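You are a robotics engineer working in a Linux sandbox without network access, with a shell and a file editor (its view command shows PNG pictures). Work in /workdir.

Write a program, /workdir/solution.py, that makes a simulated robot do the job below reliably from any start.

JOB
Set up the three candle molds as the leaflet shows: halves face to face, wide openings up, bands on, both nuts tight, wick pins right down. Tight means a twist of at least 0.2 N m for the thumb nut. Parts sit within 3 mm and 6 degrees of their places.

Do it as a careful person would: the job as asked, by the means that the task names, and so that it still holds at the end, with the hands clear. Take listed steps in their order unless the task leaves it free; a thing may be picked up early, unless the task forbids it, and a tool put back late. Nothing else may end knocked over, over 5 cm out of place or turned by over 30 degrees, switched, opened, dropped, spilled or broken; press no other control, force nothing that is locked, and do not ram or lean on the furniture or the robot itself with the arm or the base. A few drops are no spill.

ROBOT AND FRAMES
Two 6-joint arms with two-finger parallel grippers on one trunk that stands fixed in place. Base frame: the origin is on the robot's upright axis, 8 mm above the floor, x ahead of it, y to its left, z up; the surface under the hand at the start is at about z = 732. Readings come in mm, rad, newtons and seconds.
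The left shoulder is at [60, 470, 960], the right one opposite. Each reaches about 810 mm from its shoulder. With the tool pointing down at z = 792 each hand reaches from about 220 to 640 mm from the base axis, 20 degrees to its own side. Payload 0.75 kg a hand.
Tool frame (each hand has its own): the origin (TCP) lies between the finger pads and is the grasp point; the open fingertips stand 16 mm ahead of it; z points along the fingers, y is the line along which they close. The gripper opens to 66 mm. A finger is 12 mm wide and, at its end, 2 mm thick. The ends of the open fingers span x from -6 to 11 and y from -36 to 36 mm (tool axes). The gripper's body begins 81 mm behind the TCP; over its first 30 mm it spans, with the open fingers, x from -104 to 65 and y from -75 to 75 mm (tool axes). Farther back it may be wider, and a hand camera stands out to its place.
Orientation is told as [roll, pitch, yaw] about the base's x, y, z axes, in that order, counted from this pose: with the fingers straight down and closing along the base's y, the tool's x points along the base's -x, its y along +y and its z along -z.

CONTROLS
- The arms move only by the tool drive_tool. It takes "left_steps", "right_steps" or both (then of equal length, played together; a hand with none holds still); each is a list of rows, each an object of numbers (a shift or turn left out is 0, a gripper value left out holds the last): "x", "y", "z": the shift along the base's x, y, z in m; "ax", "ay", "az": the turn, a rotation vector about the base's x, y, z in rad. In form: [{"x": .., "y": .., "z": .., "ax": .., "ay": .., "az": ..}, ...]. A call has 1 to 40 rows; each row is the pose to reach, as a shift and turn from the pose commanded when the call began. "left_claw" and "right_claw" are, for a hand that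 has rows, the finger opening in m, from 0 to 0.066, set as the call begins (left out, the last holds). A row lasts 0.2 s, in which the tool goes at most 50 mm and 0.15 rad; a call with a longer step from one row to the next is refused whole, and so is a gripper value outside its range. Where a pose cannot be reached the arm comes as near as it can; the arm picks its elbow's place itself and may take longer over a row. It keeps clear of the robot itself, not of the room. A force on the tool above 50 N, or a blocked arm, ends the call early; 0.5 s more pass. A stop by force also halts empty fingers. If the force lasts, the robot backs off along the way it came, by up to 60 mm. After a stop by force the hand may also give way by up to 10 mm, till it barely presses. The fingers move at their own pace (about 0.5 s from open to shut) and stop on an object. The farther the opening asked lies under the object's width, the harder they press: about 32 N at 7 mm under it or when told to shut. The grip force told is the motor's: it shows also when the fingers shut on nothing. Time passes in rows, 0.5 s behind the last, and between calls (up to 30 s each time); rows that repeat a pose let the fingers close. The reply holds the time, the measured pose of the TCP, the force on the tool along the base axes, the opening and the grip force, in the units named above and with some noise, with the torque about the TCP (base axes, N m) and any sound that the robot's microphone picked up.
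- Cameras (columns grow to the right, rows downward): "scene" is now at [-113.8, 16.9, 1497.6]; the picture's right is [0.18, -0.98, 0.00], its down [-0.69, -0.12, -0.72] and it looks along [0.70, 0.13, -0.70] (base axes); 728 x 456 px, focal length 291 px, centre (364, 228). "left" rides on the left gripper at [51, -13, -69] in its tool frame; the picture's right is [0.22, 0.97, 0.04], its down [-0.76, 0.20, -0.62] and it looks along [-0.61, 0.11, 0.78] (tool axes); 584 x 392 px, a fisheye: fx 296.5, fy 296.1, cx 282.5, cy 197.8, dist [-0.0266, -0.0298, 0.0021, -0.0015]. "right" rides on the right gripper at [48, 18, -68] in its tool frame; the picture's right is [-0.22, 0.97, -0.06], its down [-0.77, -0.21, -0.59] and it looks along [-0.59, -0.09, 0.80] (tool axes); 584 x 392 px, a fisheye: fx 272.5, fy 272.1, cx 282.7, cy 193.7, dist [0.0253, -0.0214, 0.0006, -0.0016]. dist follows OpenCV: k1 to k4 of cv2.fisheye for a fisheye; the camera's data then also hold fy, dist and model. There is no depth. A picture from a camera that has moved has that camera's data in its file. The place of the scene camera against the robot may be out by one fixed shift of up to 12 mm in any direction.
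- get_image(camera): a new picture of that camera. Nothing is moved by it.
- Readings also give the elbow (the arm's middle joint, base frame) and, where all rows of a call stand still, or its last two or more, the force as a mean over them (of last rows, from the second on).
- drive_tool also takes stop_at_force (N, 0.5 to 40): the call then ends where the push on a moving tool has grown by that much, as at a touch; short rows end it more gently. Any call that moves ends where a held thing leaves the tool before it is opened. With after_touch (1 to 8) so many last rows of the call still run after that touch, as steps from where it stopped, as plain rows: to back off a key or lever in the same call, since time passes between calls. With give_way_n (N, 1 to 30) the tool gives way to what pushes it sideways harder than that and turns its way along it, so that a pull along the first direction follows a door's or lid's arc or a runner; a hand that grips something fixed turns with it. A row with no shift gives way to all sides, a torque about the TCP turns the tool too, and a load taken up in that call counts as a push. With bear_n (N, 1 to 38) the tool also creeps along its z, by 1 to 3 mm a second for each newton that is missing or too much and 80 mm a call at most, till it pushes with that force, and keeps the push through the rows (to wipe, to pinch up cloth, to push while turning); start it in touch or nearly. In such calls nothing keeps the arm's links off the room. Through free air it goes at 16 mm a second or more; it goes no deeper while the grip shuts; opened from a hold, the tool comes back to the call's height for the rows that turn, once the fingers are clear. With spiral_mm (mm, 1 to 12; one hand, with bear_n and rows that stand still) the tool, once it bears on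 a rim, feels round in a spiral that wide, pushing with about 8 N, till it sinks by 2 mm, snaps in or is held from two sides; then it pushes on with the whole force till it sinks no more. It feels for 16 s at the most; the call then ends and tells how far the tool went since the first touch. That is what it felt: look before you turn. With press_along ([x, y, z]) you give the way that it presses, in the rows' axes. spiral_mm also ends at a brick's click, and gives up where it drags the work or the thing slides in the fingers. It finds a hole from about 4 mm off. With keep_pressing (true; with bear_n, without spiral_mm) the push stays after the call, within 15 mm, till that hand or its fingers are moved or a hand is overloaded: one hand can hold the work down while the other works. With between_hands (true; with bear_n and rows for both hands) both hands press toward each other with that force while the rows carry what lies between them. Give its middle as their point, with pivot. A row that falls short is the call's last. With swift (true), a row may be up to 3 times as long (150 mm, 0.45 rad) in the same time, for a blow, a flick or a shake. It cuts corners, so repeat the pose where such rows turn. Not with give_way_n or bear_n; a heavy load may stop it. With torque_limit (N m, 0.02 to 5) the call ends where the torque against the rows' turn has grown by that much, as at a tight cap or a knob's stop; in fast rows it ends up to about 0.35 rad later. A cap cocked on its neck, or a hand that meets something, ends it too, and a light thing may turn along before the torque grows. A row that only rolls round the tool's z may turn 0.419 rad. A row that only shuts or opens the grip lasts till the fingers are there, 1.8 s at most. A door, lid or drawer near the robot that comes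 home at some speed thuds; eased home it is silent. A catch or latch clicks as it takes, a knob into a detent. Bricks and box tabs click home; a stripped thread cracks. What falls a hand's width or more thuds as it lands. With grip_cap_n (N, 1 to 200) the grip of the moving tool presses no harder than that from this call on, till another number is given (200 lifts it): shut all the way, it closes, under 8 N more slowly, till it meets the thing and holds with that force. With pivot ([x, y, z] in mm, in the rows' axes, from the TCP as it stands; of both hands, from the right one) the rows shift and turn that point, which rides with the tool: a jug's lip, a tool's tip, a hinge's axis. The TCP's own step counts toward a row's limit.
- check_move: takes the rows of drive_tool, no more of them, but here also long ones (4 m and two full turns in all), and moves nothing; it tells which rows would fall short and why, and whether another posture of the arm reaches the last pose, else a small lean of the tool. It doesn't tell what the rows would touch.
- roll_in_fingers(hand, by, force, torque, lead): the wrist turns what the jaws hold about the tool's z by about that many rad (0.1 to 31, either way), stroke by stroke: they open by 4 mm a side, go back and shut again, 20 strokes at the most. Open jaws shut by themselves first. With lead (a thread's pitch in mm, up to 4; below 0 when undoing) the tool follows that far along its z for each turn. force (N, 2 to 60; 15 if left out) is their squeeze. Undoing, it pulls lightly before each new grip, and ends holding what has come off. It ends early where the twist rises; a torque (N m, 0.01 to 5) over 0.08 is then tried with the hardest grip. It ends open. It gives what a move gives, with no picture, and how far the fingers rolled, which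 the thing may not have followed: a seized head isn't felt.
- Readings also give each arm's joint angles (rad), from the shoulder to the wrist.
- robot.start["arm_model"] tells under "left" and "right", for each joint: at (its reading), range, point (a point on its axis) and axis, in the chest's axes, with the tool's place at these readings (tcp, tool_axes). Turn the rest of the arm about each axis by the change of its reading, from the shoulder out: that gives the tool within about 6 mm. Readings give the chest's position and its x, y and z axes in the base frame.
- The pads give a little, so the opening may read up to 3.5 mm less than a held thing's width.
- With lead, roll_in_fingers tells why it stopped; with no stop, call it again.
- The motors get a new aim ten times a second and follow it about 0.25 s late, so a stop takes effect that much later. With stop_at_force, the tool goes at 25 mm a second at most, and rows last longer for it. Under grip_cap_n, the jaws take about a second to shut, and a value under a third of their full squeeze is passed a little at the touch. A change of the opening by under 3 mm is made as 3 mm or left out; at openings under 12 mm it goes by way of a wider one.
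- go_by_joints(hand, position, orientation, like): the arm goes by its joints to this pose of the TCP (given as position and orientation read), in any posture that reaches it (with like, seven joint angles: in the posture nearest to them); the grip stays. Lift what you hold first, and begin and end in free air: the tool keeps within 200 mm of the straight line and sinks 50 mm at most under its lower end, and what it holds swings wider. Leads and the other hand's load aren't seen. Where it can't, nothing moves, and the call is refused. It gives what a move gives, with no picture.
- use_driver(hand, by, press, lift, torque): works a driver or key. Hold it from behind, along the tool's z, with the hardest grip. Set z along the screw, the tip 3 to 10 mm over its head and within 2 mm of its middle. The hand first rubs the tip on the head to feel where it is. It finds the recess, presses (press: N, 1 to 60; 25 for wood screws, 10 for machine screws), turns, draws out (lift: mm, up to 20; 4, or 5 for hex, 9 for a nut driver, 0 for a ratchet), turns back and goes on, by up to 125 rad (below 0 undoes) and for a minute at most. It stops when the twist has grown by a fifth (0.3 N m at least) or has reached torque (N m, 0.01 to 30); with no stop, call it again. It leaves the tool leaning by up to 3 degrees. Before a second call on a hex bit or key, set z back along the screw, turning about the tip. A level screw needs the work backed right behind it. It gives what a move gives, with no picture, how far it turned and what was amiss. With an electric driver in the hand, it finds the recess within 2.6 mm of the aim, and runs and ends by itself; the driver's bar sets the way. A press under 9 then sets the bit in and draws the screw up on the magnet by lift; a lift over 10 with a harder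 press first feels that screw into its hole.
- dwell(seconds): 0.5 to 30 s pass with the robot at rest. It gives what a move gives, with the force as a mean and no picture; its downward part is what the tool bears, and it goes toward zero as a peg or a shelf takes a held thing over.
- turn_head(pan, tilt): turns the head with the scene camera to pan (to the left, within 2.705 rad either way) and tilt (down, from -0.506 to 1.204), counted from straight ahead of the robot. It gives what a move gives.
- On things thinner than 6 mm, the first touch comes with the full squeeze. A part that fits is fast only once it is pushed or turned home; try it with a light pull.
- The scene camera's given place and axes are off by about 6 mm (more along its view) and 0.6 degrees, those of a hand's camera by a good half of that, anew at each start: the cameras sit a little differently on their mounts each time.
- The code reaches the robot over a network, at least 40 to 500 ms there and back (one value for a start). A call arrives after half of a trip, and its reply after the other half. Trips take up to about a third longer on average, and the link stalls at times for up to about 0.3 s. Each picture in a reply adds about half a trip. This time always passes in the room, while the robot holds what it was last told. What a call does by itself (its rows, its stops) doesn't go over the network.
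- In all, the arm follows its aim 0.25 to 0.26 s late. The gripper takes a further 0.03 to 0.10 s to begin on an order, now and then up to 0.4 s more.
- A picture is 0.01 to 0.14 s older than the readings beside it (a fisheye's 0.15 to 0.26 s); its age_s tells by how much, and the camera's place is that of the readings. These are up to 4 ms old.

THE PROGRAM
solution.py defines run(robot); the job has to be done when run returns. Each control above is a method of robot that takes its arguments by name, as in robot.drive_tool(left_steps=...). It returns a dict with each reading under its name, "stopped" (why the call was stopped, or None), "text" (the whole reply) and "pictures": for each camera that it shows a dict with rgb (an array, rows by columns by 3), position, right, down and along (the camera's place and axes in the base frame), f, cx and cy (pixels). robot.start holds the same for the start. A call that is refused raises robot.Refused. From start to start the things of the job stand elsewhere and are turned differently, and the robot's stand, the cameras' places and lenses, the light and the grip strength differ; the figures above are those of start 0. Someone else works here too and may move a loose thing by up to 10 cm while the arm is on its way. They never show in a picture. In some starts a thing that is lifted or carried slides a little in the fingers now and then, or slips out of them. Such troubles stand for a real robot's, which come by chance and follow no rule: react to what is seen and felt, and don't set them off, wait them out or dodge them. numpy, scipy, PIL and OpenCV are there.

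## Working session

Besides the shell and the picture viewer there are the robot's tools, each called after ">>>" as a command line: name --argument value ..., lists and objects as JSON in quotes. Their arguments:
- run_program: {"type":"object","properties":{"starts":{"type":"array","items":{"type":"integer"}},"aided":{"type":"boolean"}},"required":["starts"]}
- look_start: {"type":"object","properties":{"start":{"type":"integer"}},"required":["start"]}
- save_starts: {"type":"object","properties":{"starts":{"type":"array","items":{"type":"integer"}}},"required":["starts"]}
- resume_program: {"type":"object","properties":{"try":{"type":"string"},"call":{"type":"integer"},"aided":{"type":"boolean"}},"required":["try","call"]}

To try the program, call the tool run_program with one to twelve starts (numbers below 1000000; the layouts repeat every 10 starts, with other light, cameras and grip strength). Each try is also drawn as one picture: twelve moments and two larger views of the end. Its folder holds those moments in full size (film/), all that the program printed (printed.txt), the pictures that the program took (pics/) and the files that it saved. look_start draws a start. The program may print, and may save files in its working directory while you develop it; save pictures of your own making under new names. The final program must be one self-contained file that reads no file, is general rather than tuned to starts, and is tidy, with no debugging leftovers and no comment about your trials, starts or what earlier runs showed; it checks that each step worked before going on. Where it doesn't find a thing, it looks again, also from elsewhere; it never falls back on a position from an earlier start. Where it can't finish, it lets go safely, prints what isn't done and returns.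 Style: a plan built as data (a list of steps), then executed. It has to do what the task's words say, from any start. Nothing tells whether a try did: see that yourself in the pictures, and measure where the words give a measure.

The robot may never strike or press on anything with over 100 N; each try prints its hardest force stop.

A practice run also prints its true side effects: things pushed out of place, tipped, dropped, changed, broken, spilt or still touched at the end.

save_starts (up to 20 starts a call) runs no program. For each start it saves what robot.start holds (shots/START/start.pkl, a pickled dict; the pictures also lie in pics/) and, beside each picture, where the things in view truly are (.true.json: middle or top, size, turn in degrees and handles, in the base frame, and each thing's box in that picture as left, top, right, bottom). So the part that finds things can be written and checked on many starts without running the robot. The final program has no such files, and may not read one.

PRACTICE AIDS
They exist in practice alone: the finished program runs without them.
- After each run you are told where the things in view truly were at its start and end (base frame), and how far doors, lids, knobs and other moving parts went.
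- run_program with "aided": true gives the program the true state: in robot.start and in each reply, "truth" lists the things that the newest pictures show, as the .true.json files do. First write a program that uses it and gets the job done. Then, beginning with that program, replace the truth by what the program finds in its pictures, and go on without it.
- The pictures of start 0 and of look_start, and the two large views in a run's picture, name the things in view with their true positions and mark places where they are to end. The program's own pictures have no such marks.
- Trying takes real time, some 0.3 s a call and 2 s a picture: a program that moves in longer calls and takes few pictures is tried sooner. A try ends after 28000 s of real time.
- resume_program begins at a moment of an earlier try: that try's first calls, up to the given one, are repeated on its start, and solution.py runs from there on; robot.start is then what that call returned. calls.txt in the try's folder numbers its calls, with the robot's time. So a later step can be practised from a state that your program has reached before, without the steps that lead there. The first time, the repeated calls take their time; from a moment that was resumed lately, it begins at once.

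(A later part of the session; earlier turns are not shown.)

```bash
cd /workdir && cat src/j_job.py src/k_plan.py
```

```text
# --------------------------------------------------------------------------
# The steps of the job
# --------------------------------------------------------------------------

# A part's place on the base: where its origin goes, its heading, the height at which it first meets the other parts,
# and how far beside its place it hovers, enters, and is pushed at the end.
Seat = namedtuple("Seat", "name place yaw entry beside", defaults=[(0, 0, 0)])
HOVER, SEAT_MM, SEAT_ANGLE = 12, 3, 6 * DEG
LIGHT_GRIP, HARD_GRIP = 10, 200
# Twists (N m) as read at the wrist, whose own friction makes up about 0.05 of them.
SNUG_TWIST, LEAST_TWIST, TIGHT_TWIST = 0.18, 0.28, 0.35


class Job(Hands):
    def survey(self):
        """Find the hand cameras' mounts and the parts."""
        self.call("turn_head", pan=0.1, tilt=0.85)
        view = self.overview()
        for arm in self.arms:
            shots = [(View(self.robot.start["pictures"][arm.side]), self.robot.start[arm.side + "_gripper_width"]),
                     (self.picture(arm.side), arm.opening)]
            arm.camera.value = find_mount(shots, arm.camera.value)
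            A = adjoint(inverse(arm.camera.value))
            arm.camera.loosen(A @ spread(0.4, 0.3) @ A.T)
        for name in ("plate", "bridge", "base"):
            if not self.loose(name):
                self.discover(view, self.head, name)
        self.find_base()
        self.middle = self.base.middle()[1]
        self.find_leaflet()
        self.sweep(LOOSE_KINDS)
        self.find_pin_block()

    def find_base(self):
        """Its y is to point away from the robot."""
        self.search_for("base")
        self.base = self.loose("base")[0]
        if self.base.pose()[0, 1] < 0:
            self.base.relabel(rot(np.pi * Z))

    def find_leaflet(self):
        """The leaflet is the white card that leans back behind the base."""
        behind = apply(inverse(self.base.pose()), GRID)[..., 1] > 55
        white = GRID[ndimage.binary_opening((self.table_tones()[..., 2] > 0.25) & behind, iterations=2)]
        if len(white) > 100:
            R = max(turns(Z, *range(-20, 21)), key=lambda R: (white @ R[:, 0] < (white @ R[:, 0]).min() + 14).sum())
            x, y, _ = (white @ R).T
            ends = y[x < x.min() + 30].min() - 8, y[x < x.min() + 30].max() + 8
            corners = [(x.min() + back, end, self.kit.table + z) for end in ends
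                       for back, z in ((-6, 0), (150, 0), (75, 330), (150, 330))]
            self.walls = [Solid(corners @ R.T)]
            note('leaflet', self.walls[0].corners[[0, 4], :2])  # DEV

    def find_pin_block(self):
        pins = sorted((part.middle() for part in self.loose("pin") if part.trust > 1), key=lambda p: p[1])
        if len(pins) > 1:
            along = unit((pins[-1] - pins[0]) * (1, 1, 0))
            row = np.linspace(pins[0] - 22 * along, pins[-1] + 22 * along, 40) * (1, 1, 0) + (self.kit.table + 33) * Z
            self.pin_block = balls(np.vstack([row + aside * np.cross(Z, along) for aside in (-17, 0, 17)]), 0)

    def working_place(self):
        """Where the base is to stand: close to the robot, where both hands reach it from above."""
        wood = GRID[self.table_tones()[..., 0] > 0.06] + (self.kit.table + 10) * Z
        for part in self.loose("nut") + self.loose("band"):
            wood = wood[norm(wood - part.middle(), axis=1) > 45]
        places = [pose((x, y, self.kit.table), rot(-np.pi / 2 * Z)) for x in (264, 254) for y in (15, 35, -5)]
        return min(places, key=lambda T: (self.base.shape.solids[0].placed(T).distance(wood) < 15).sum())

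    def bring_base(self):
        """Clear the working place and carry the base there by its studs, with both hands."""
        goal = self.working_place()
        keep_out = block((-215, -95, 0), (215, 95, 50)).placed(goal)
        for _ in range(10):
            footprint = block(self.base.shape.low - 99 * Z, self.base.shape.high).placed(goal)
            blocking = [part for part in self.loose() if part is not self.base and part.name != "pin"
                        and (footprint.distance(part.cloud()[:, :3]).min() < 20
                             or footprint.distance(part.middle()[None])[0] < 55)]
            if not blocking:
                break
            self.set_aside(blocking[0], keep_out)
        else:
            raise Trouble("the working place isn't clear")
        self.carry_base(goal)

    def base_way(self, goal):
        """The poses through which the base is carried, just high enough."""
        start = self.base.pose()
        step = log(inverse(start) @ goal)
        stops = [start @ exp(share * step) for share in np.linspace(0, 1, 5)]
        under = block(self.base.shape.low - 99 * Z, self.base.shape.high)
        cloud = np.vstack([part.cloud()[:, :3] for part in self.loose() if part is not self.base])
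        top = max(cloud[under.placed(T).distance(cloud) < 25, 2].max(initial=self.kit.table + 30) for T in stops)
        return [start] + [shifted(T, (top + 25 - self.kit.table) * Z) for T in stops] + [goal]

    def stud_grip(self, arm, way):
        room, scale, best = Room(self, [self.base]), self.kit.scale, (0, None)
        for grip in STUD_GRIPS[STUDS[arm.side == "right"]]:
            tools = [grip.tool(T, scale) for T in way]
            rating = grip.merit * ramp(arm.path_slack([arm.joints(T) for T in tools]), 0, 0.3)
            if rating > best[0]:
                rating *= room.rate(arm, tools[0], 30, 0) * room.rate(arm, tools[-1], 30, 0)
                rating *= ramp(min(room.gap(arm, arm.joints(T), open_hand(8)) for T in tools), 0, 30)
                best = max(best, (rating, grip), key=lambda pair: pair[0])
        note('  stud grip', arm.side, best[0], best[1] and best[1].tool(way[0], 1)[:3, 2])  # DEV
        if best[1] is None:
            raise Trouble("the base's studs can't be reached")
        return best[1]

    def carry_base(self, goal):
        base = self.base
        holds = {arm: self.stud_grip(arm, self.base_way(goal)) for arm in self.arms}
        for arm, grip in holds.items():
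            self.travel(arm, backed(grip.tool(base.pose(), self.kit.scale), BACK_OFF), 40)
        for arm in self.arms:
            fit = self.look(arm, base)[1].get(base)
            if fit is None or not fit.good():
                raise Trouble("the base isn't where it was")
        way = self.base_way(shifted(goal, (self.kit.table - goal[2, 3]) * Z))

        def carry(T0, T1, gain):
            count = int(norm(T1[:3, 3] - T0[:3, 3]) / 10) + 1
            poses = [T0 @ exp(log(inverse(T0) @ T1) * (i + 1) / count) for i in range(count)]
            self.move({arm: [arm.joints(grip.tool(T, self.kit.scale)) for T in poses] for arm, grip in holds.items()},
                      gain=gain)
            note('  carry', *[arm.pose()[:3, 3] - grip.tool(T1, self.kit.scale)[:3, 3] for arm, grip in holds.items()])  # DEV

        for arm, grip in holds.items():
            self.settle(arm, grip.tool(way[0], self.kit.scale), within=1.5)
        unloaded = {arm: (arm.trim, arm.friction) for arm in self.arms}
        self.set_fingers(dict.fromkeys(self.arms, 0))
        try:
            if min(arm.opening for arm in self.arms) < 3:
                raise Trouble("the fingers missed a stud")
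            carry(way[0], way[1], 0.8)
            for T0, T1 in zip(way[1:2] + way[1:-2], way[1:-1]):
                carry(T0, T1, 0.8)
            carry(way[-2], shifted(way[-1], 5 * Z), 0.8)
            base.value = way[-1]
        finally:
            rest = {arm: arm.command - arm.trim + unloaded[arm][0] for arm in self.arms}
            self.play({arm: np.linspace(arm.command, rest[arm], 10) for arm in self.arms})
            for arm in self.arms:
                arm.trim, arm.friction = unloaded[arm]
            base.shake((8, 8, 0.2), (0.05, 0.05, 3), base.pose()[:3, 3])
            self.set_fingers(dict.fromkeys(self.arms, 40))
            self.move({arm: arm.line(arm.pose(), backed(arm.pose(), BACK_OFF + 15)) for arm in self.arms})
        if not self.look_at_base():
            raise Trouble("the base isn't where it was put")

    def look_at_base(self):
        """Look at it with each free hand's camera; tells whether it, or what it bears, was made out."""
        seen = False
        for arm in self.free_arms(self.base.middle()):
            points = apply(self.base.pose(), np.array([(x, 0, 70) for x in SOCKETS]))
            if self.face([arm], points, 250, 50, Y, self.parts):
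                fits = self.look(arm, self.base)[1]
                seen |= any(fits[part].good() for part in [self.base] + self.seated("plate") if part in fits)
        return seen

    def seat_pose(self, seat):
        return pose(self.kit.scale * np.array(seat.place), rot(seat.yaw * DEG * Z))

    def occupant(self, seat):
        return next((part for part in self.seated() if part.seat == seat), None)

    def sits_in(self, part, seat):
        """Whether the part's top is where the seat wants it."""
        T, handling = inverse(self.seat_pose(seat)) @ part.seen_from(self.base)[0], HANDLING[part.name]
        tops = self.kit.scale * np.array(handling.keys) + part.shape.high[2] * Z
        miss = min(norm(apply(T, tops) - tops @ R.T, axis=1).max() for R in handling.alike)
        note('  sits', part.name, apply(T, tops) - tops, rotvec(T[:3, :3]) / DEG)  # DEV
        return miss < SEAT_MM and angle(T[:3, 2], Z) < SEAT_ANGLE

    def confirm(self, part, arm=None):
        """Make sure by eye that a part sits in its seat; if it doesn't, it counts as loose again."""
        for slope in (None, 55, 35)[arm is None:]:
            if slope:
                part.shake(2, 3, apply(part.pose(), part.shape.high[2] * Z))
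                points = apply(part.pose(), part.shape.points[part.shape.points[:, 2] > part.shape.high[2] - 15][::6])
                arm = self.face(self.free_arms(part.middle()), points, max(170, 1.6 * part.shape.high[0]), slope,
                                ignoring=[part])
            fit = arm and self.look(arm, part)[1].get(part)
            if fit and fit.good() and self.sits_in(part, part.seat):
                return True
        part.unseat()
        return False

    def allow_for_play(self):
        """The base may have been nudged, and each part may lie anywhere within the play of its seat."""
        self.base.shake((1, 1, 0.1), (0.02, 0.02, 0.3), self.base.pose()[:3, 3])
        for part in self.seated():
            if part.name != "nut":
                part.value = self.seat_pose(part.seat)
                part.renew(0 * part.own(), spread(*HANDLING[part.name].play))

    def strays(self):
        """The loose parts that lie on the base or against it."""
        over = block(self.base.shape.low, self.base.shape.high + 99 * Z).placed(self.base.pose())
        return [part for part in self.loose() if part is not self.base and part.trust > 0
                and over.distance(part.cloud()[:, :3]).min() < 3]

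    def fit(self, seat):
        """Fetch a part and put it in its seat."""
        goal = self.base.pose() @ self.seat_pose(seat)
        arm = next((arm for arm in self.arms if self.held(arm)), None)
        if arm and self.held(arm).name != seat.name:
            arm = self.put_away(arm)
        if arm is None:
            for part in self.strays():
                if part not in self.parts or not self.inspect(part):
                    continue
                if part.name == seat.name and self.sits_in(part, seat):
                    part.attach(self.base)
                    part.seat = seat
                    return
                if part.name != "pin" and (part.name != seat.name or norm((part.pose() - goal)[:2, 3]) > 25):
                    self.set_aside(part, None)
            arm = self.fetch(seat.name, goal, seat.entry * self.kit.scale + HOVER)
        checkpoint(self, 'holding')  # DEV
        (PinInsertion if seat.name == "pin" else Insertion)(self, arm, seat).run()

    def run_down(self, seat):
        Screwing(self, seat).run_down()

    def touch_down(self, seat):
        Screwing(self, seat).turn_till(SNUG_TWIST, back=1.2)

    def tighten(self, seat):
        Screwing(self, seat).turn_till(TIGHT_TWIST)

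    def recover(self, step, setbacks):
        """Take stock after a step went wrong; after every second time the hand begins afresh."""
        for arm in self.arms:
            part = self.held(arm)
            if part is None:
                self.set_fingers({arm: max(arm.opening, 30)}, grip_cap_n=HARD_GRIP)
            elif (not self.check_load(arm) or setbacks % 2 == 0) and part.name != "pin":
                self.put_away(arm)
        if self.base is None:
            return
        for doubt in (4, 40):
            self.base.shake((doubt, doubt, 0.1), (0.02, 0.02, doubt / 5), self.base.pose()[:3, 3])
            if self.look_at_base():
                break
        else:
            if not self.seated():
                self.drop(self.base)
                self.find_base()
        for part in self.seated(step.seat.name) if step.seat and step.seat.name in ("half", "band") else ():
            self.confirm(part)

    def withdraw(self):
        """Leave nothing in the fingers and take both hands away."""
        for arm in self.arms:
            if self.held(arm):
                with suppress(Trouble):
                    self.put_away(arm)
        for arm in sorted(self.arms, key=lambda arm: -arm.pose()[2, 3]):
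            with suppress(Trouble):
                self.park(arm)


class Insertion:
    """Putting the held part into its seat. Places are told from the seat, along the axes of the part that guides it."""

    GUIDE, SURE, DEEP, PRESS, PECKS = "base", 0.6, 3, 4, 12

    def __init__(self, job, arm, seat):
        self.job, self.arm, self.seat, self.part = job, arm, seat, job.held(arm)
        self.entry = seat.entry * job.kit.scale
        self.keys = job.kit.scale * np.array(HANDLING[seat.name].keys)
        self.guide = (job.seated(self.GUIDE) + [job.base])[0]
        self.check_load()
        job.allow_for_play()
        goal = job.base.pose() @ job.seat_pose(seat)
        self.part.relabel((inverse(job.best_turn(arm, goal, self.entry + HOVER)) @ goal)[:3, :3])
        self.goal = inverse(self.guide.pose()) @ goal

    def tool(self, *offset):
        """The tool pose that puts the part that far from its seat."""
        return self.guide.pose() @ shifted(self.goal, offset) @ inverse(self.part.value)

    def offsets(self):
        return apply(self.part.seen_from(self.guide)[0], self.keys) - apply(self.goal, self.keys)

    def height(self):
        return self.offsets()[:, 2].mean()

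    def doubt(self):
        """The key point that is least well known against the guide: how badly, along which way, and where it is."""
        T, J = self.part.seen_from(self.guide)
        R, doubts = self.part.pose()[:3, :3], []
        for key in self.keys:
            K = (R @ np.c_[np.eye(3), -skew(key)] @ J)[:2]
            values, vectors = np.linalg.eigh(K @ self.job.belief.cov @ K.T)
            doubts.append((np.sqrt(values[1]), np.r_[vectors[:, 1], 0], apply(self.part.pose(), key)))
        return max(doubts, key=lambda doubt: doubt[0])

    def check_load(self):
        if not self.job.check_load(self.arm):
            raise Trouble(f"the {self.part.name} isn't in the fingers as it should be")

    def sight(self, within):
        """Look with the hand's own camera, then with the other hand's till the part's place is well known."""
        job, other = self.job, self.job.other(self.arm)
        self.check_load()
        for _ in range(2):
            doubt, blind, key = self.doubt()
            note('  doubt', doubt, blind[:2], 'at', self.offsets())  # DEV
            points = key - HOVER / 2 * Z + np.array([(0, 0, 5), (0, 0, -3)])
            if doubt < within or not job.face([other], points, 170, 30, blind, [self.part]):
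                break
            job.look(other, self.part)
        if norm(other.pose()[:3, 3] - self.part.middle()) < 330:
            job.park(other)

    def sink(self, x, y):
        """Go down in short pushes as far as the part goes; gives the height that is left."""
        while True:
            height = min(self.height(), self.entry)
            push = 6 if height > self.entry - 4 else 12
            self.job.glide(self.arm, self.tool(x, y, max(height - push, -self.PRESS)), push / 3, gain=0)
            note('  sink', self.offsets())  # DEV
            if self.height() > height - 3 or self.height() < 2:
                return self.height()

    def enter(self):
        """Aim and go down; where the part lands on a rim, lift it and aim again."""
        job, arm, part = self.job, self.arm, self.part
        hover, aside, _ = self.seat.beside
        job.travel(arm, self.tool(0, hover, self.entry + HOVER))
        for attempt in range(self.PECKS):
            if attempt % 2 == 0:
                self.sight(self.SURE)
            x, y = job.random.normal(0, min(0.1 * attempt, 0.6), 2)
            job.settle(arm, self.tool(x, y + aside, self.entry + 4), apply(part.value, self.keys))
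            note('  settled', self.offsets(), 'attempt', attempt + 1)  # DEV
            if self.sink(x, y + aside) < self.DEEP:
                return
            job.glide(arm, self.tool(x, y + aside, self.entry + 6), 4)
            part.shake(0.3, 1, arm.pose()[:3, 3])
        raise Trouble(f"the {part.name} doesn't go in")

    def finish(self):
        job, arm = self.job, self.arm
        _, aside, home = self.seat.beside
        if home != aside:
            job.glide(arm, self.tool(0, aside, 3), 2, gain=0)
            job.glide(arm, self.tool(0, home, 3), 2, gain=0)
        job.glide(arm, self.tool(0, home, -self.PRESS), 2, gain=0)
        note('  home', self.offsets())  # DEV
        job.let_go(arm, job.base)

    def run(self):
        job, part = self.job, self.part
        self.enter()
        self.finish()
        part.seat = self.seat
        if not job.confirm(part, self.arm):
            raise Trouble(f"the {part.name} doesn't sit right")


class PinInsertion(Insertion):
    GUIDE, SURE, PRESS, PECKS = "bridge", 0.5, 0, 20


class Screwing:
    """Turning a nut on its stud, stroke by stroke."""

    PITCH, STROKE = 1.25, 5.2

    def __init__(self, job, seat):
        self.job, self.nut = job, job.occupant(seat)
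        self.grip = HANDLING["nut"].fitting[0]
        self.arm = job.free_arms(self.nut.middle())[0]
        job.park(job.other(self.arm))
        job.travel(self.arm, backed(self.arm.forward(self.posture()), BACK_OFF), self.grip.width + SPARE_OPENING)
        self.look()

    def height(self):
        return self.nut.value[2, 3] - BRIDGE_TOP * self.job.kit.scale

    def posture(self):
        """The joint angles at which a stroke begins."""
        scale = self.job.kit.scale
        T = self.job.base.pose() @ pose((scale * self.nut.seat.place[0], 0, scale * BRIDGE_TOP + max(self.height(), 0)))
        return np.r_[self.arm.joints(self.grip.tool(T, scale))[:5], -self.STROKE / 2]

    def look(self):
        self.nut.shake((0.1, 0.1, 0.4), 0.3)
        self.job.base.shake((1, 1, 0.1), (0.02, 0.02, 1), self.nut.middle())
        self.job.look(self.arm, self.nut)
        note('  nut', self.height(), 'base', self.job.base.pose()[:2, 3], heading(self.job.base.pose()[:, 0]) / DEG)  # DEV

    def grasp(self, force):
        job, arm = self.job, self.arm
        job.play({arm: [arm.command - (self.STROKE / 2 + arm.angles()[5]) * np.eye(6)[5]]})
        job.settle(arm, arm.forward(self.posture()), within=1.5)
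        job.set_fingers({arm: 0}, 7, grip_cap_n=force)

    def release(self):
        self.job.set_fingers({self.arm: self.grip.width + SPARE_OPENING}, grip_cap_n=HARD_GRIP)
        self.look()

    def turn(self, by):
        arm, before = self.arm, self.arm.reading[5]
        self.job.play({arm: [arm.command + by * np.eye(6)[5]] * 2})
        self.nut.value = shifted(self.nut.value, (before - arm.reading[5]) / (2 * np.pi) * self.PITCH * Z)
        note(f'  turned {arm.reading[5] - before:.3f} lag {arm.command[5] - arm.reading[5]:.3f} twist {arm.twist:.2f} open {arm.opening}')  # DEV

    def leave(self):
        self.job.glide(self.arm, backed(self.arm.pose(), BACK_OFF), 8)

    def run_down(self):
        """Stop just over the bridge: pressing on one end alone would lever the other end up."""
        for stroke in range(12):
            left = (self.height() - 0.3) / self.PITCH * 2 * np.pi
            if left < 1 or stroke == 5 and self.height() > 6:
                break
            self.grasp(LIGHT_GRIP)
            self.turn(min(left, self.STROKE))
            self.release()
        self.leave()
        if self.height() > 6:
            self.nut.unseat()
        if self.height() > 2:
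            raise Trouble("the nut doesn't run down")

    def turn_till(self, twist, back=0):
        """Turn in steps that shrink as the twist at the wrist rises to that much, then turn back by some rad."""
        arm, twists = self.arm, [0]
        for _ in range(6):
            self.grasp(HARD_GRIP)
            twists, step = [0, 0], 0.04
            while np.mean(twists[-3:]) < twist and arm.angles()[5] < self.STROKE / 2 and not self.slipping(twists):
                self.turn(step)
                twists.append(arm.twist)
                step = np.clip(twist - arm.twist - 0.04, 0.03, 0.25) if max(twists[-2:]) > 0.13 else 0.25
            done = np.mean(twists[-3:]) >= twist or np.mean(twists[-8:]) > LEAST_TWIST
            if done and back:
                self.turn(max(-back, -self.STROKE / 2 - 0.3 - arm.angles()[5]))
            self.release()
            if done:
                break
        self.leave()
        if not done or self.height() > 2.5:
            raise Trouble(f"the nut isn't tight: {np.mean(twists[-3:]):.2f} N m, {self.height():.1f} mm over the bridge")

    @staticmethod
    def slipping(twists):
        """Whether the twist has stopped rising although the nut bears."""
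        return len(twists) > 24 and 0.18 < np.mean(twists[-8:]) < np.mean(twists[-24:-16]) + 0.02
# --------------------------------------------------------------------------
# The plan, in the leaflet's order, and its execution
# --------------------------------------------------------------------------

Step = namedtuple("Step", "title action seat", defaults=[None])
MOLDS = dict(zip(("left", "middle", "right"), SOCKETS))
NUTS = {side: Seat("nut", (x, 0, 140.4), 0, 7.6) for side, x in zip(HANDS, STUDS)}
PLAN = [
    Step("find the parts", Job.survey),
    Step("bring the base within reach", Job.bring_base),
    *(Step(f"stand the {mold} rear half in the base", Job.fit, Seat("half", (x, 9.8, 8), 0, 12, (-7, -7, 3)))
      for mold, x in MOLDS.items()),
    *(Step(f"stand the {mold} front half against it", Job.fit, Seat("half", (x, -9.5, 8), 180, 12, (-10, 0, 0)))
      for mold, x in MOLDS.items()),
    *(Step(f"slide the {mold} band on", Job.fit, Seat("band", (x, 0, 74), 0, 24)) for mold, x in MOLDS.items()),
    Step("lay the pouring plate over the studs", Job.fit, Seat("plate", (0, 0, 98), 0, 50)),
    Step("set the pin bridge on the plate", Job.fit, Seat("bridge", (0, 0, 106), 0, 42)),
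    Step("set the left nut on its stud", Job.fit, NUTS["left"]),
    Step("run the left nut down", Job.run_down, NUTS["left"]),
    Step("set the right nut on its stud", Job.fit, NUTS["right"]),
    Step("run the right nut down", Job.run_down, NUTS["right"]),
    Step("bring the right nut onto the bridge", Job.touch_down, NUTS["right"]),
    Step("tighten the left nut", Job.tighten, NUTS["left"]),
    Step("tighten the right nut", Job.tighten, NUTS["right"]),
    Step("check that the left nut is still tight", Job.tighten, NUTS["left"]),
    *(Step(f"push the {mold} wick pin right down", Job.fit, Seat("pin", (x, 0, 10), 0, 122))
      for mold, x in MOLDS.items()),
]
TRIES_PER_STEP, SETBACKS_IN_ALL = 7, 25


def run(robot):
    job, done, setbacks, failed = Job(robot), set(), Counter(), None
    job, done = restore(job, done)  # DEV
    while max(setbacks.values(), default=0) < TRIES_PER_STEP and sum(setbacks.values()) < SETBACKS_IN_ALL:
        step = failed
        try:
            if failed:
                job.recover(failed, setbacks[failed])
            done = {step for step in done if step.seat is None or job.occupant(step.seat)}
            step = next((step for step in PLAN if step not in done), None)
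            if step is None:
                break
            begin(job, step, done)  # DEV
            step.action(job, *[step.seat] * bool(step.seat))
            done.add(step)
            failed = None
        except (Trouble, robot.Refused) as trouble:
            print(f"Setback in '{step.title}': {trouble}")
            note('SETBACK', trouble)  # DEV
            setbacks[step] += 1
            failed = step
    job.withdraw()
    left = [step.title for step in PLAN if step not in done]
    print("Not done: " + "; ".join(left) if left else "The molds are set up.")
```

```bash
cd /workdir && cat src/d_belief.py src/f_scene.py dev/harness.py dev/summ.py dev/build.py dev/rp.py
```

```text
# --------------------------------------------------------------------------
# What is known: one Kalman filter over the arms' errors, the cameras and the parts
# --------------------------------------------------------------------------

class Belief:
    """The joint covariance of a changing set of unknowns, six numbers each."""

    def __init__(self):
        self.unknowns, self.cov = [], np.zeros((0, 0))

    def absorb(self, compare, information, gradient=0):
        """Take in an observation; compare() tells how far it lies from the estimate, and its Jacobian."""
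        total = np.zeros(len(self.cov))
        for _ in range(3):
            miss, J = compare()
            shared = self.cov @ J.T
            gain = shared @ np.linalg.inv(np.eye(len(J)) + information @ J @ shared)
            step = gain @ (gradient + information @ (miss + J @ total)) - total
            for unknown, part in zip(self.unknowns, step.reshape(-1, 6)):
                unknown.nudge(part)
            total += step
            if np.abs(step).max() < 1:
                break
        self.cov -= gain @ information @ shared.T
        self.cov = (self.cov + self.cov.T) / 2


class Unknown:
    def __init__(self, belief, value, cov):
        self.belief, self.value = belief, value
        belief.unknowns.append(self)
        belief.cov = block_diag(belief.cov, cov)

    def span(self):
        start = 6 * self.belief.unknowns.index(self)
        return slice(start, start + 6)

    def own(self):
        return np.eye(6, len(self.belief.cov), self.span().start)

    def nudge(self, step):
        self.value = self.value + step

    def loosen(self, noise):
        self.belief.cov[self.span(), self.span()] += noise

    def renew(self, J, noise=0):
        """From now on this unknown's error is J times the errors so far, plus noise."""
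        cov, span = self.belief.cov, self.span()
        shared = J @ cov
        cov[span], cov[:, span] = shared, shared.T
        cov[span, span] = shared @ J.T + noise

    def forget(self):
        self.belief.cov = np.delete(np.delete(self.belief.cov, self.span(), 0), self.span(), 1)
        self.belief.unknowns.remove(self)


class Frame(Unknown):
    """An uncertain pose in its parent's frame, or in the robot's base frame if it has no parent."""

    def __init__(self, belief, parent, T, cov):
        super().__init__(belief, T, cov)
        self.parent = parent

    def nudge(self, step):
        self.value = self.value @ exp(step)

    def pose(self):
        return self.value if self.parent is None else self.parent.pose() @ self.value

    def jacobian(self):
        return self.own() + (0 if self.parent is None else adjoint(inverse(self.value)) @ self.parent.jacobian())

    def seen_from(self, other):
        """The pose in another frame, and its Jacobian."""
        if other is None:
            return self.pose(), self.jacobian()
        T = inverse(other.pose()) @ self.pose()
        return T, self.jacobian() - adjoint(inverse(T)) @ other.jacobian()

    def attach(self, parent):
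        self.value, J = self.seen_from(parent)
        self.parent = parent
        self.renew(J)


class Kit(Unknown):
    """What all parts share: their scale and the height of the table."""

    def __init__(self, belief):
        super().__init__(belief, np.array([1.0, TABLE_ROUGHLY, 0, 0, 0, 0]), np.diag([0.05, 12, 0, 0, 0, 0]) ** 2)
        self.shapes, self.shapes_scale = {}, 0

    scale = property(lambda self: self.value[0])
    table = property(lambda self: self.value[1])

    def shape(self, name):
        if abs(self.scale - self.shapes_scale) > 1e-4:
            self.shapes, self.shapes_scale = {}, self.scale
        if name not in self.shapes:
            self.shapes[name] = KINDS[name].shape.scaled(self.shapes_scale)
        return self.shapes[name]


class Part(Frame):
    """One part; trust rises with each picture that shows it where it is thought to be, and falls otherwise."""

    def __init__(self, kit, name, T):
        super().__init__(kit.belief, None, T, np.eye(6))
        self.kit, self.name, self.trust, self.seat, self.width = kit, name, 0, None, None
        self.renew(np.outer(np.r_[T[2, :3], 0, 0, 0], kit.own()[1]), resting_cov(kit, name, T, 40, 30))

    shape = property(lambda self: self.kit.shape(self.name))
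    upright = property(lambda self: self.pose()[2, 2] > 0.9)

    def middle(self):
        return apply(self.pose(), self.shape.middle)

    def solids(self):
        T = self.pose()
        return [solid.placed(T) for solid in self.shape.solids]

    def cloud(self, T=None):
        """Balls (x, y, z, radius) along its edges, where it is or at another pose."""
        return balls(apply(self.pose() if T is None else T, self.shape.points), np.abs(self.shape.radius))

    def relabel(self, R):
        """Take it as turned by R about its middle."""
        swap = turned(np.eye(4), rotvec(R), self.shape.middle)
        self.value = self.value @ swap
        self.renew(adjoint(inverse(swap)) @ self.own())

    def unseat(self):
        self.seat = None
        self.attach(None)

    def shake(self, mm, degrees, about=None):
        """Allow for its having moved by about that much along and about the base frame's axes."""
        A = adjoint(inverse(self.pose()) @ pose(self.middle() if about is None else about))
        self.loosen(A @ spread(mm, degrees) @ A.T)


def resting_cov(kit, name, T, mm, degrees):
    kind = KINDS[name]
    A = adjoint(inverse(T) @ pose(apply(T, kit.shape(name).middle * (1, 1, name != "base"))))
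    return A @ spread((mm, mm, kind.raised), (kind.lean, kind.lean, degrees)) @ A.T
# --------------------------------------------------------------------------
# Keeping track of the parts
# --------------------------------------------------------------------------

CELL = 8
GRID = np.stack(np.meshgrid(np.arange(200, 830, CELL), np.arange(-680, 700, CELL), 0.0, indexing="ij"), -1)[:, :, 0]
WORK_AREA = GRID.reshape(-1, 3)


class Scene:
    """The arms, the cameras and the parts as the pictures so far tell them."""

    def __init__(self, start):
        self.belief = Belief()
        self.kit = Kit(self.belief)
        self.arms = [Arm(self.belief, start, side) for side in HANDS]
        self.parts = []

    def loose(self, name=None):
        return [part for part in self.parts if name in (None, part.name) and part.parent is None]

    def held(self, arm):
        return next((part for part in self.parts if part.parent is arm), None)

    def seated(self, name=None):
        return [part for part in self.parts if part.seat and name in (None, part.name)]

    def missing(self, name):
        """Whether parts of this kind are still to be found for certain."""
        sure = [part for part in self.parts if part.name == name and (part.trust > 1 or part.parent)]
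        return len(sure) < KINDS[name].count

    def drop(self, part):
        for child in self.parts:
            if child.parent is part:
                child.attach(None)
        self.parts.remove(part)
        part.forget()

    def screens(self, camera, but=None):
        to_camera = inverse(camera.pose())
        screens = [solid.placed(to_camera) for arm in self.arms
                   for solid in arm.solids()[:len(FINGERS) if camera is arm.camera else None]]
        screens.append(SLAB.placed(to_camera))
        for part in self.parts:
            if part is not but and part.trust > 0:
                T = to_camera @ part.pose()
                screens += [solid.placed(T) for solid in part.shape.solids]
        return screens

    def expect(self, part, camera):
        """A part's pose in the camera frame, its Jacobian, and the covariance to search within."""
        T, J = part.seen_from(camera)
        J = J + np.outer(np.r_[inverse(T)[:3, 3], 0, 0, 0] / self.kit.scale, self.kit.own()[0])
        return T, J, 1.5 * J @ self.belief.cov @ J.T + 9 * self.fit_error(part, T)

    @staticmethod
    def fit_error(part, T):
        """The error that a fitted pose has however clear its edges are."""
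        ray = inverse(T)[:3, 3] - part.shape.middle
        error = spread(0.0008 * norm(ray), 0.12 * norm(ray) / norm(part.shape.high - part.shape.low))
        error[:3, :3] += 0.004 ** 2 * np.outer(ray, ray)
        A = adjoint(pose(part.shape.middle))
        return A @ error @ A.T

    def learn(self, part, camera, fit):
        scale = self.kit.scale
        soften = np.linalg.inv(3 * np.eye(6) + fit.information @ self.fit_error(part, fit.T))

        def compare():
            T, J, _ = self.expect(part, camera)
            return log(inverse(T) @ pose(fit.T[:3, 3] * self.kit.scale / scale, fit.T[:3, :3])), J

        self.belief.absorb(compare, soften @ fit.information, soften @ fit.gradient)

    def follow(self, view, camera, focus=None):
        """Correct the known parts by a picture; gives the fits of those that it should show."""
        fits = {}
        for part in sorted(self.parts, key=lambda part: (KINDS[part.name].count > 1, -part.trust)):
            if not view.shows(apply(part.seen_from(camera)[0], part.shape.points)).any():
                continue
            if part.parent is None:
                part.shake(*((0.1, 0.05) if part is focus or KINDS[part.name].count == 1 else ((1, 1, 0.3), (0.3, 0.3, 3))))
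            T, _, cov = self.expect(part, camera)
            fit = match(view, part.shape, T, cov, self.screens(camera, part))
            if fit.extent < 25 or fit.share < 0.12:
                continue
            fits[part] = fit
            if fit.good():
                self.learn(part, camera, fit)
                part.trust = min(3, part.trust + (fit.share > 0.5 and fit.score > NEW_SCORE))
            elif fit.share > 0.6 and fit.extent > 60 and part.parent is None and part.name != "base":
                part.trust = max(-1, part.trust - 1)
        for part in self.loose():
            if part is not focus and (part.trust < 0 or len(self.seated(part.name)) == KINDS[part.name].count):
                self.drop(part)
        return fits

    def overlaps(self, shape, T, but=None):
        """Whether a shape at T would reach deep into a part that is known for certain."""
        points = apply(T, np.vstack([np.linspace(solid.centre, solid.corners, 5).reshape(-1, 3) for solid in shape.solids]))
        return any(solid.distance(points).min() < -5 for part in self.parts
                   if part is not but and part.trust > 1 and part.name != "base" for solid in part.solids())

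    def try_turns(self, part, view, camera):
        """Fit a part in other headings too, and keep the best."""
        screens = self.screens(camera, part)
        fits = []
        for R in KINDS[part.name].twins:
            T = part.pose() @ turned(np.eye(4), rotvec(R), part.shape.middle)
            fits.append((match(view, part.shape, inverse(camera.pose()) @ T,
                               resting_cov(self.kit, part.name, T, 5, 12), screens), R))
        fit, R = max(fits, key=lambda pair: pair[0].merit() + 0.1 * pair[0].share
                     - self.overlaps(part.shape, camera.pose() @ pair[0].T, part))
        note('  turns', part.name, fit.score, 'by', int(rotvec(R)[2] / DEG), 'next', max([f.score for f, _ in fits if norm(rotvec(f.T[:3, :3].T @ fit.T[:3, :3])) % (9 if part.name == 'half' else 2.7) > .7], default=0))  # DEV
        if fit.good():
            part.relabel(R)
            part.loosen(resting_cov(self.kit, part.name, part.pose(), 5, 12))
            self.learn(part, camera, fit)
        return fit

    def discover(self, view, camera, name, spots=WORK_AREA, fallen=False):
        """Add the parts of that name that the picture shows and that aren't known yet."""
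        kind, found = KINDS[name], {}
        shape = self.kit.shape(name)
        rests = [pose((self.kit.table + kind.raised / 2 - (shape.corners @ R[2]).min()) * Z, rot(yaw * DEG * Z) @ R)
                 for R in kind.rests[:None if fallen else 1]
                 for yaw in (kind.yaws[:1] if name == "pin" and R[2, 2] == 1 else kind.yaws)]
        screens = self.screens(camera)
        fits, tried = [], []
        for T in search(view, camera.pose(), shape, rests, spots, screens):
            middle = apply(T, shape.middle)
            if len(tried) < 60 and sum(norm(middle - other) < 25 for other in tried) < 6:
                tried.append(middle)
                guess = inverse(camera.pose()) @ T
                cov = resting_cov(self.kit, name, T, 8, kind.yaws.step + 1)
                ray = inverse(guess)[:3, 3] - shape.middle
                cov[:3, :3] += np.outer(ray, ray) * (self.belief.cov[0, 0] + self.belief.cov[1, 1] / (ray @ ray))
                fit = Fit(view, shape, guess, cov, in_the_way(screens, apply(guess, shape.points)), reach=5)
                fits.append((fit, T))
        for fit, T in sorted(fits, key=lambda pair: -pair[0].merit() - 0.1 * pair[0].share):
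            middle = apply(fit.T, shape.middle)
            others = [apply(part.seen_from(camera)[0], shape.middle) for part in self.parts if part.name == name]
            if (fit.merit() > NEW_SCORE and fit.share > 0.6 and len(found) < kind.count
                    and all(norm(np.cross(other, unit(middle))) > 20 for other in others)
                    and not self.overlaps(shape, T)):
                part = Part(self.kit, name, T)
                part.trust = 1
                self.parts.append(part)
                self.learn(part, camera, fit)
                found[part] = fit
                note('  found', name, part.middle(), fit.score, 'upright' * int(part.upright))  # DEV
        return found
# ---- development harness ----
import pickle as _pk, sys as _sys, types as _ty, time as _tm, traceback as _tb, os as _os, base64 as _b64, zlib as _zl
np.set_printoptions(precision=1, suppress=True, linewidth=250, legacy='1.25')
class _Dev: n=0; clock=0; out=None; log=[]; root='.'; pics=True
_print=print
def print(s): _print(s[:110])
def note(*a):
    s=' '.join(f'{x:.2f}' if isinstance(x,(float,np.floating)) else ('['+' '.join(f'{v:.1f}' for v in x.ravel())+']') if isinstance(x,np.ndarray) else str(x) for x in a)
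    _print(f'{_Dev.n} {_Dev.clock:.0f}s {s}',file=_Dev.out,flush=True)
def overlay(view,fits,tag,solids=()):
    if not _Dev.pics: return
    sc=2; im=cv2.resize(np.clip(view.rgb,0,255).astype('u1')[...,::-1],None,fx=sc,fy=sc,interpolation=cv2.INTER_CUBIC)
    for s in solids:
        if s.centre[2]>20: cv2.polylines(im,[cv2.convexHull(((view.project(s.corners)+.5)*sc).astype(np.int32))],True,(0,255,255),1)
    for f in fits:
        if not hasattr(f,'outline'): continue
        for p,q in zip(f.outline.pixels,f.found):
            cv2.circle(im,tuple(np.rint(((p+.5)*sc-.5)*8).astype(int).tolist()),7,(0,255,0) if q>.4 else (0,0,255),-1,cv2.LINE_AA,3)
        cv2.putText(im,f'{f.score:.2f}',tuple((f.outline.pixels.max(0)*sc).astype(int).tolist()),0,.5,(255,0,255),1,cv2.LINE_AA)
    cv2.putText(im,f'{_Dev.n} {tag}',(5,20),0,.7,(255,255,255),2)
    cv2.imwrite(f'{_Dev.root}/o{_Dev.n:04d}.jpg',im,[cv2.IMWRITE_JPEG_QUALITY,85])
class _Rec:
    def __init__(s,r): s.r=r; s.start=r.start; s.Refused=r.Refused; s.keep('start',{},r.start)
    def keep(s,name,k,o):
        _Dev.log.append((name,k,{**o,'pictures':{c:{a:b for a,b in p.items() if a!='rgb'} for c,p in o['pictures'].items()}},_Dev.n))
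    def __getattr__(s,name):
        def f(**k):
            o=getattr(s.r,name)(**k); _Dev.n+=1; _Dev.clock=o.get('clock',_Dev.clock); s.keep(name,k,o)
            odd=[l for l in o['text'].split('\n') if l and not l.startswith(('clock','left_','right_','left joints','right joints','chest','head pan','stops so far'))]
            if odd and name!='get_image': note('TEXT',' | '.join(odd)[:400])
            return o
        return f
def _register():
    m=_ty.ModuleType('sol'); m.__dict__.update({k:v for k,v in globals().items() if k!='__name__'})
    for v in list(globals().values()):
        if isinstance(v,type) and v.__module__==Scene.__module__ and v is not Scene: v.__module__='sol'
    Scene.__module__='sol'; _sys.modules['sol']=m
def snapshot(job,focus):
    job.focus=focus; checkpoint(job,None,'l')
def checkpoint(job,tag,p='c'):
    r=job.robot; job.robot=None; sh=job.kit.shapes; job.kit.shapes={}
    try: open(f'{_Dev.root}/{p}{_Dev.n:04d}.ck','wb').write(_zl.compress(_pk.dumps(job)))
    finally: job.robot=r; job.kit.shapes=sh
    if tag: note('=====',tag,'cpu',round(_tm.process_time()))
class _Stop(BaseException): pass
def begin(job,step,done):
    job.at=PLAN.index(step); checkpoint(job,f'{job.at} {step.title}')
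    if job.at==1: note('scale',job.kit.scale*100,'table',job.kit.table,*[f'{p.name}{p.trust}{p.middle()[:2].round().astype(int)}' for p in job.parts])
    if job.at>=_UNTIL: _main(job.robot,job); raise _Stop
def restore(job,done):
    if _STATE:
        r=job.robot; job=_pk.loads(_zl.decompress(_b64.b64decode(_STATE))); job.robot=r; _Dev.n=_CALL; done=set(PLAN[:job.at])
    return job,(set(PLAN)-{PLAN[i] for i in _STEPS} if _STEPS else done)
_run=run
def run(robot):
    _register(); _Dev.out=open('trace.txt','w')
    if _STATE: Job.__init__=lambda s,r: setattr(s,'robot',r)
    try: _run(_Rec(robot)); note('===== returned cpu',round(_tm.process_time()))
    except _Stop: pass
    except Exception: note(_tb.format_exc(limit=-4)); print('CRASH')
    finally: _pk.dump(_Dev.log,open('log.pkl','wb'))
"""summ.py run-prefix : one short block per start"""
import sys,glob,re
for d in sorted(glob.glob(f'/workdir/runs/{sys.argv[1]}*'),key=lambda d:int(d.split('start')[1])):
    try: L=open(d+'/trace.txt').read().split('\n')
    except OSError: print(d,'no trace'); continue
    steps=[]; odd=[]
    for l in L:
        w=l.split()
        m=re.search(r'===== (\d+) ',l)
        if m: steps.append([m[1],'',0,''])
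        elif ' pick ' in l and steps: steps[-1][1]+=l.split('] ')[1][0].upper()
        elif ' settled ' in l: steps[-1][2]+=1
        elif ' turned ' in l and int(steps[-1][0])>17: steps[-1][3]='t'+w[7][1:]
        elif ' sits ' in l:
            v=[float(x) for x in re.search(r'\[(.*?)\]',l)[1].split()]
            if max(map(abs,v))>2: odd.append(l)
        elif any(k in l for k in ('SETBACK','TEXT',' lost ','Error','File "')) or ('route merit' in l and float(w[4])<.3): odd.append(l)
        elif ' turns ' in l and float(w[4])-float(w[8])<.04 and float(w[4])>.68: odd.append(l)
    print(d.split('/')[-1],L[-2][:50],'|',' '.join(f'{a}{b}{c if c>1 else ""}{e}' for a,b,c,e in steps))
    for l in odd[:int(sys.argv[2]) if len(sys.argv)>2 else 10]: print('    ',re.sub(r'\s+',' ',l).replace('out of reach, approached as far as the arm can','short')[:150])
"""build.py [main=dev/x.py] [ck=runs/../cNNNN.ck] | final"""
import sys,base64,re; sys.path.insert(0,'/workdir/dev')
from load import source
a=dict(x.split('=') if '=' in x else (x,1) for x in sys.argv[1:]); s=source()
if 'final' in a: s=''.join(l for l in s.splitlines(True) if not l.rstrip().endswith('# DEV'))
else:
    s+='\n\n'+open('/workdir/dev/harness.py').read()+'\n'+open(a.get('main','/workdir/dev/main.py')).read()
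    s+=f"\n_STEPS=[{a.get('steps','')}]"
    s+=f"\n_UNTIL={int(a.get('until',999))}\n"
    s+=f"_STATE={base64.b64encode(open(a['ck'],'rb').read())!r}\n_CALL={int(a['ck'][-7:-3])}\n" if 'ck' in a else '_STATE=None\n'
compile(s,'solution.py','exec'); open('/workdir/solution.py','w').write(s); print(len(s.splitlines()),'lines',len(s),'bytes')
"""helpers: load a checkpoint, pictures of a run by call number"""
import sys,pickle,zlib,glob; sys.path.insert(0,'/workdir/dev')
from load import *; m=load(); from sol import *
from mont import mont
np.set_printoptions(precision=2,suppress=True,linewidth=220,legacy='1.25')
m.note=print; m.snapshot=m.overlay=m.checkpoint=lambda *a:0
def ck(run,n,p='c'): return pickle.loads(zlib.decompress(open(f'/workdir/runs/{run}/{p}{n:04d}.ck','rb').read()))
def logof(run): return pickle.load(open(f'/workdir/runs/{run}/log.pkl','rb'))
def pic(run,n):
    G=[x for x in logof(run) if x[0]=='get_image']; F=[f for f in sorted(glob.glob(f'/workdir/runs/{run}/pics/*.png'),key=lambda f:int(f.split('/')[-1].split('_')[0]))][-len(G):]
    for x,f in zip(G,F):
        if x[3]==n: p=dict(x[2]['pictures'][x[1]['camera']]); assert x[1]['camera'] in f; p['rgb']=cv2.imread(f)[...,::-1]; return p
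def upto(j,run,a,b):
    for name,k,r,n in logof(run):
        if a<n<=b and 'left_position' in r:
            for arm in j.arms: arm.read(r)
def plane(p,T,s,o,u,v,ur,vr,k=8,grid=5,gain=1):
    """rectified picture of plane o+a*u+b*v (nominal mm) of a part at T in the camera frame"""
    view=View(p); a=np.arange(ur[0],ur[1],1/k); b=np.arange(vr[1],vr[0],-1/k)
    P=np.array(o)+a[None,:,None]*np.array(u)+b[:,None,None]*np.array(v)
    im=np.clip(gain*cv2.remap(np.float32(p['rgb']),np.float32(view.project(apply(T,P*s))),None,cv2.INTER_CUBIC),0,255).astype('u1')[...,::-1].copy()
    for x in range(-(-ur[0]//grid)*grid,ur[1],grid):
        for y in range(-(-vr[0]//grid)*grid,vr[1],grid): cv2.circle(im,(int((x-ur[0])*k),int((vr[1]-y)*k)),1,(0,0,255),-1)
        if x%(2*grid)==0: cv2.putText(im,str(x),(int((x-ur[0])*k)-8,12),0,.35,(0,255,255))
    for y in range(-(-vr[0]//grid)*grid,vr[1],grid):
        if y%(2*grid)==0: cv2.putText(im,str(y),(0,int((vr[1]-y)*k)+4),0,.35,(0,255,255))
    return im
```

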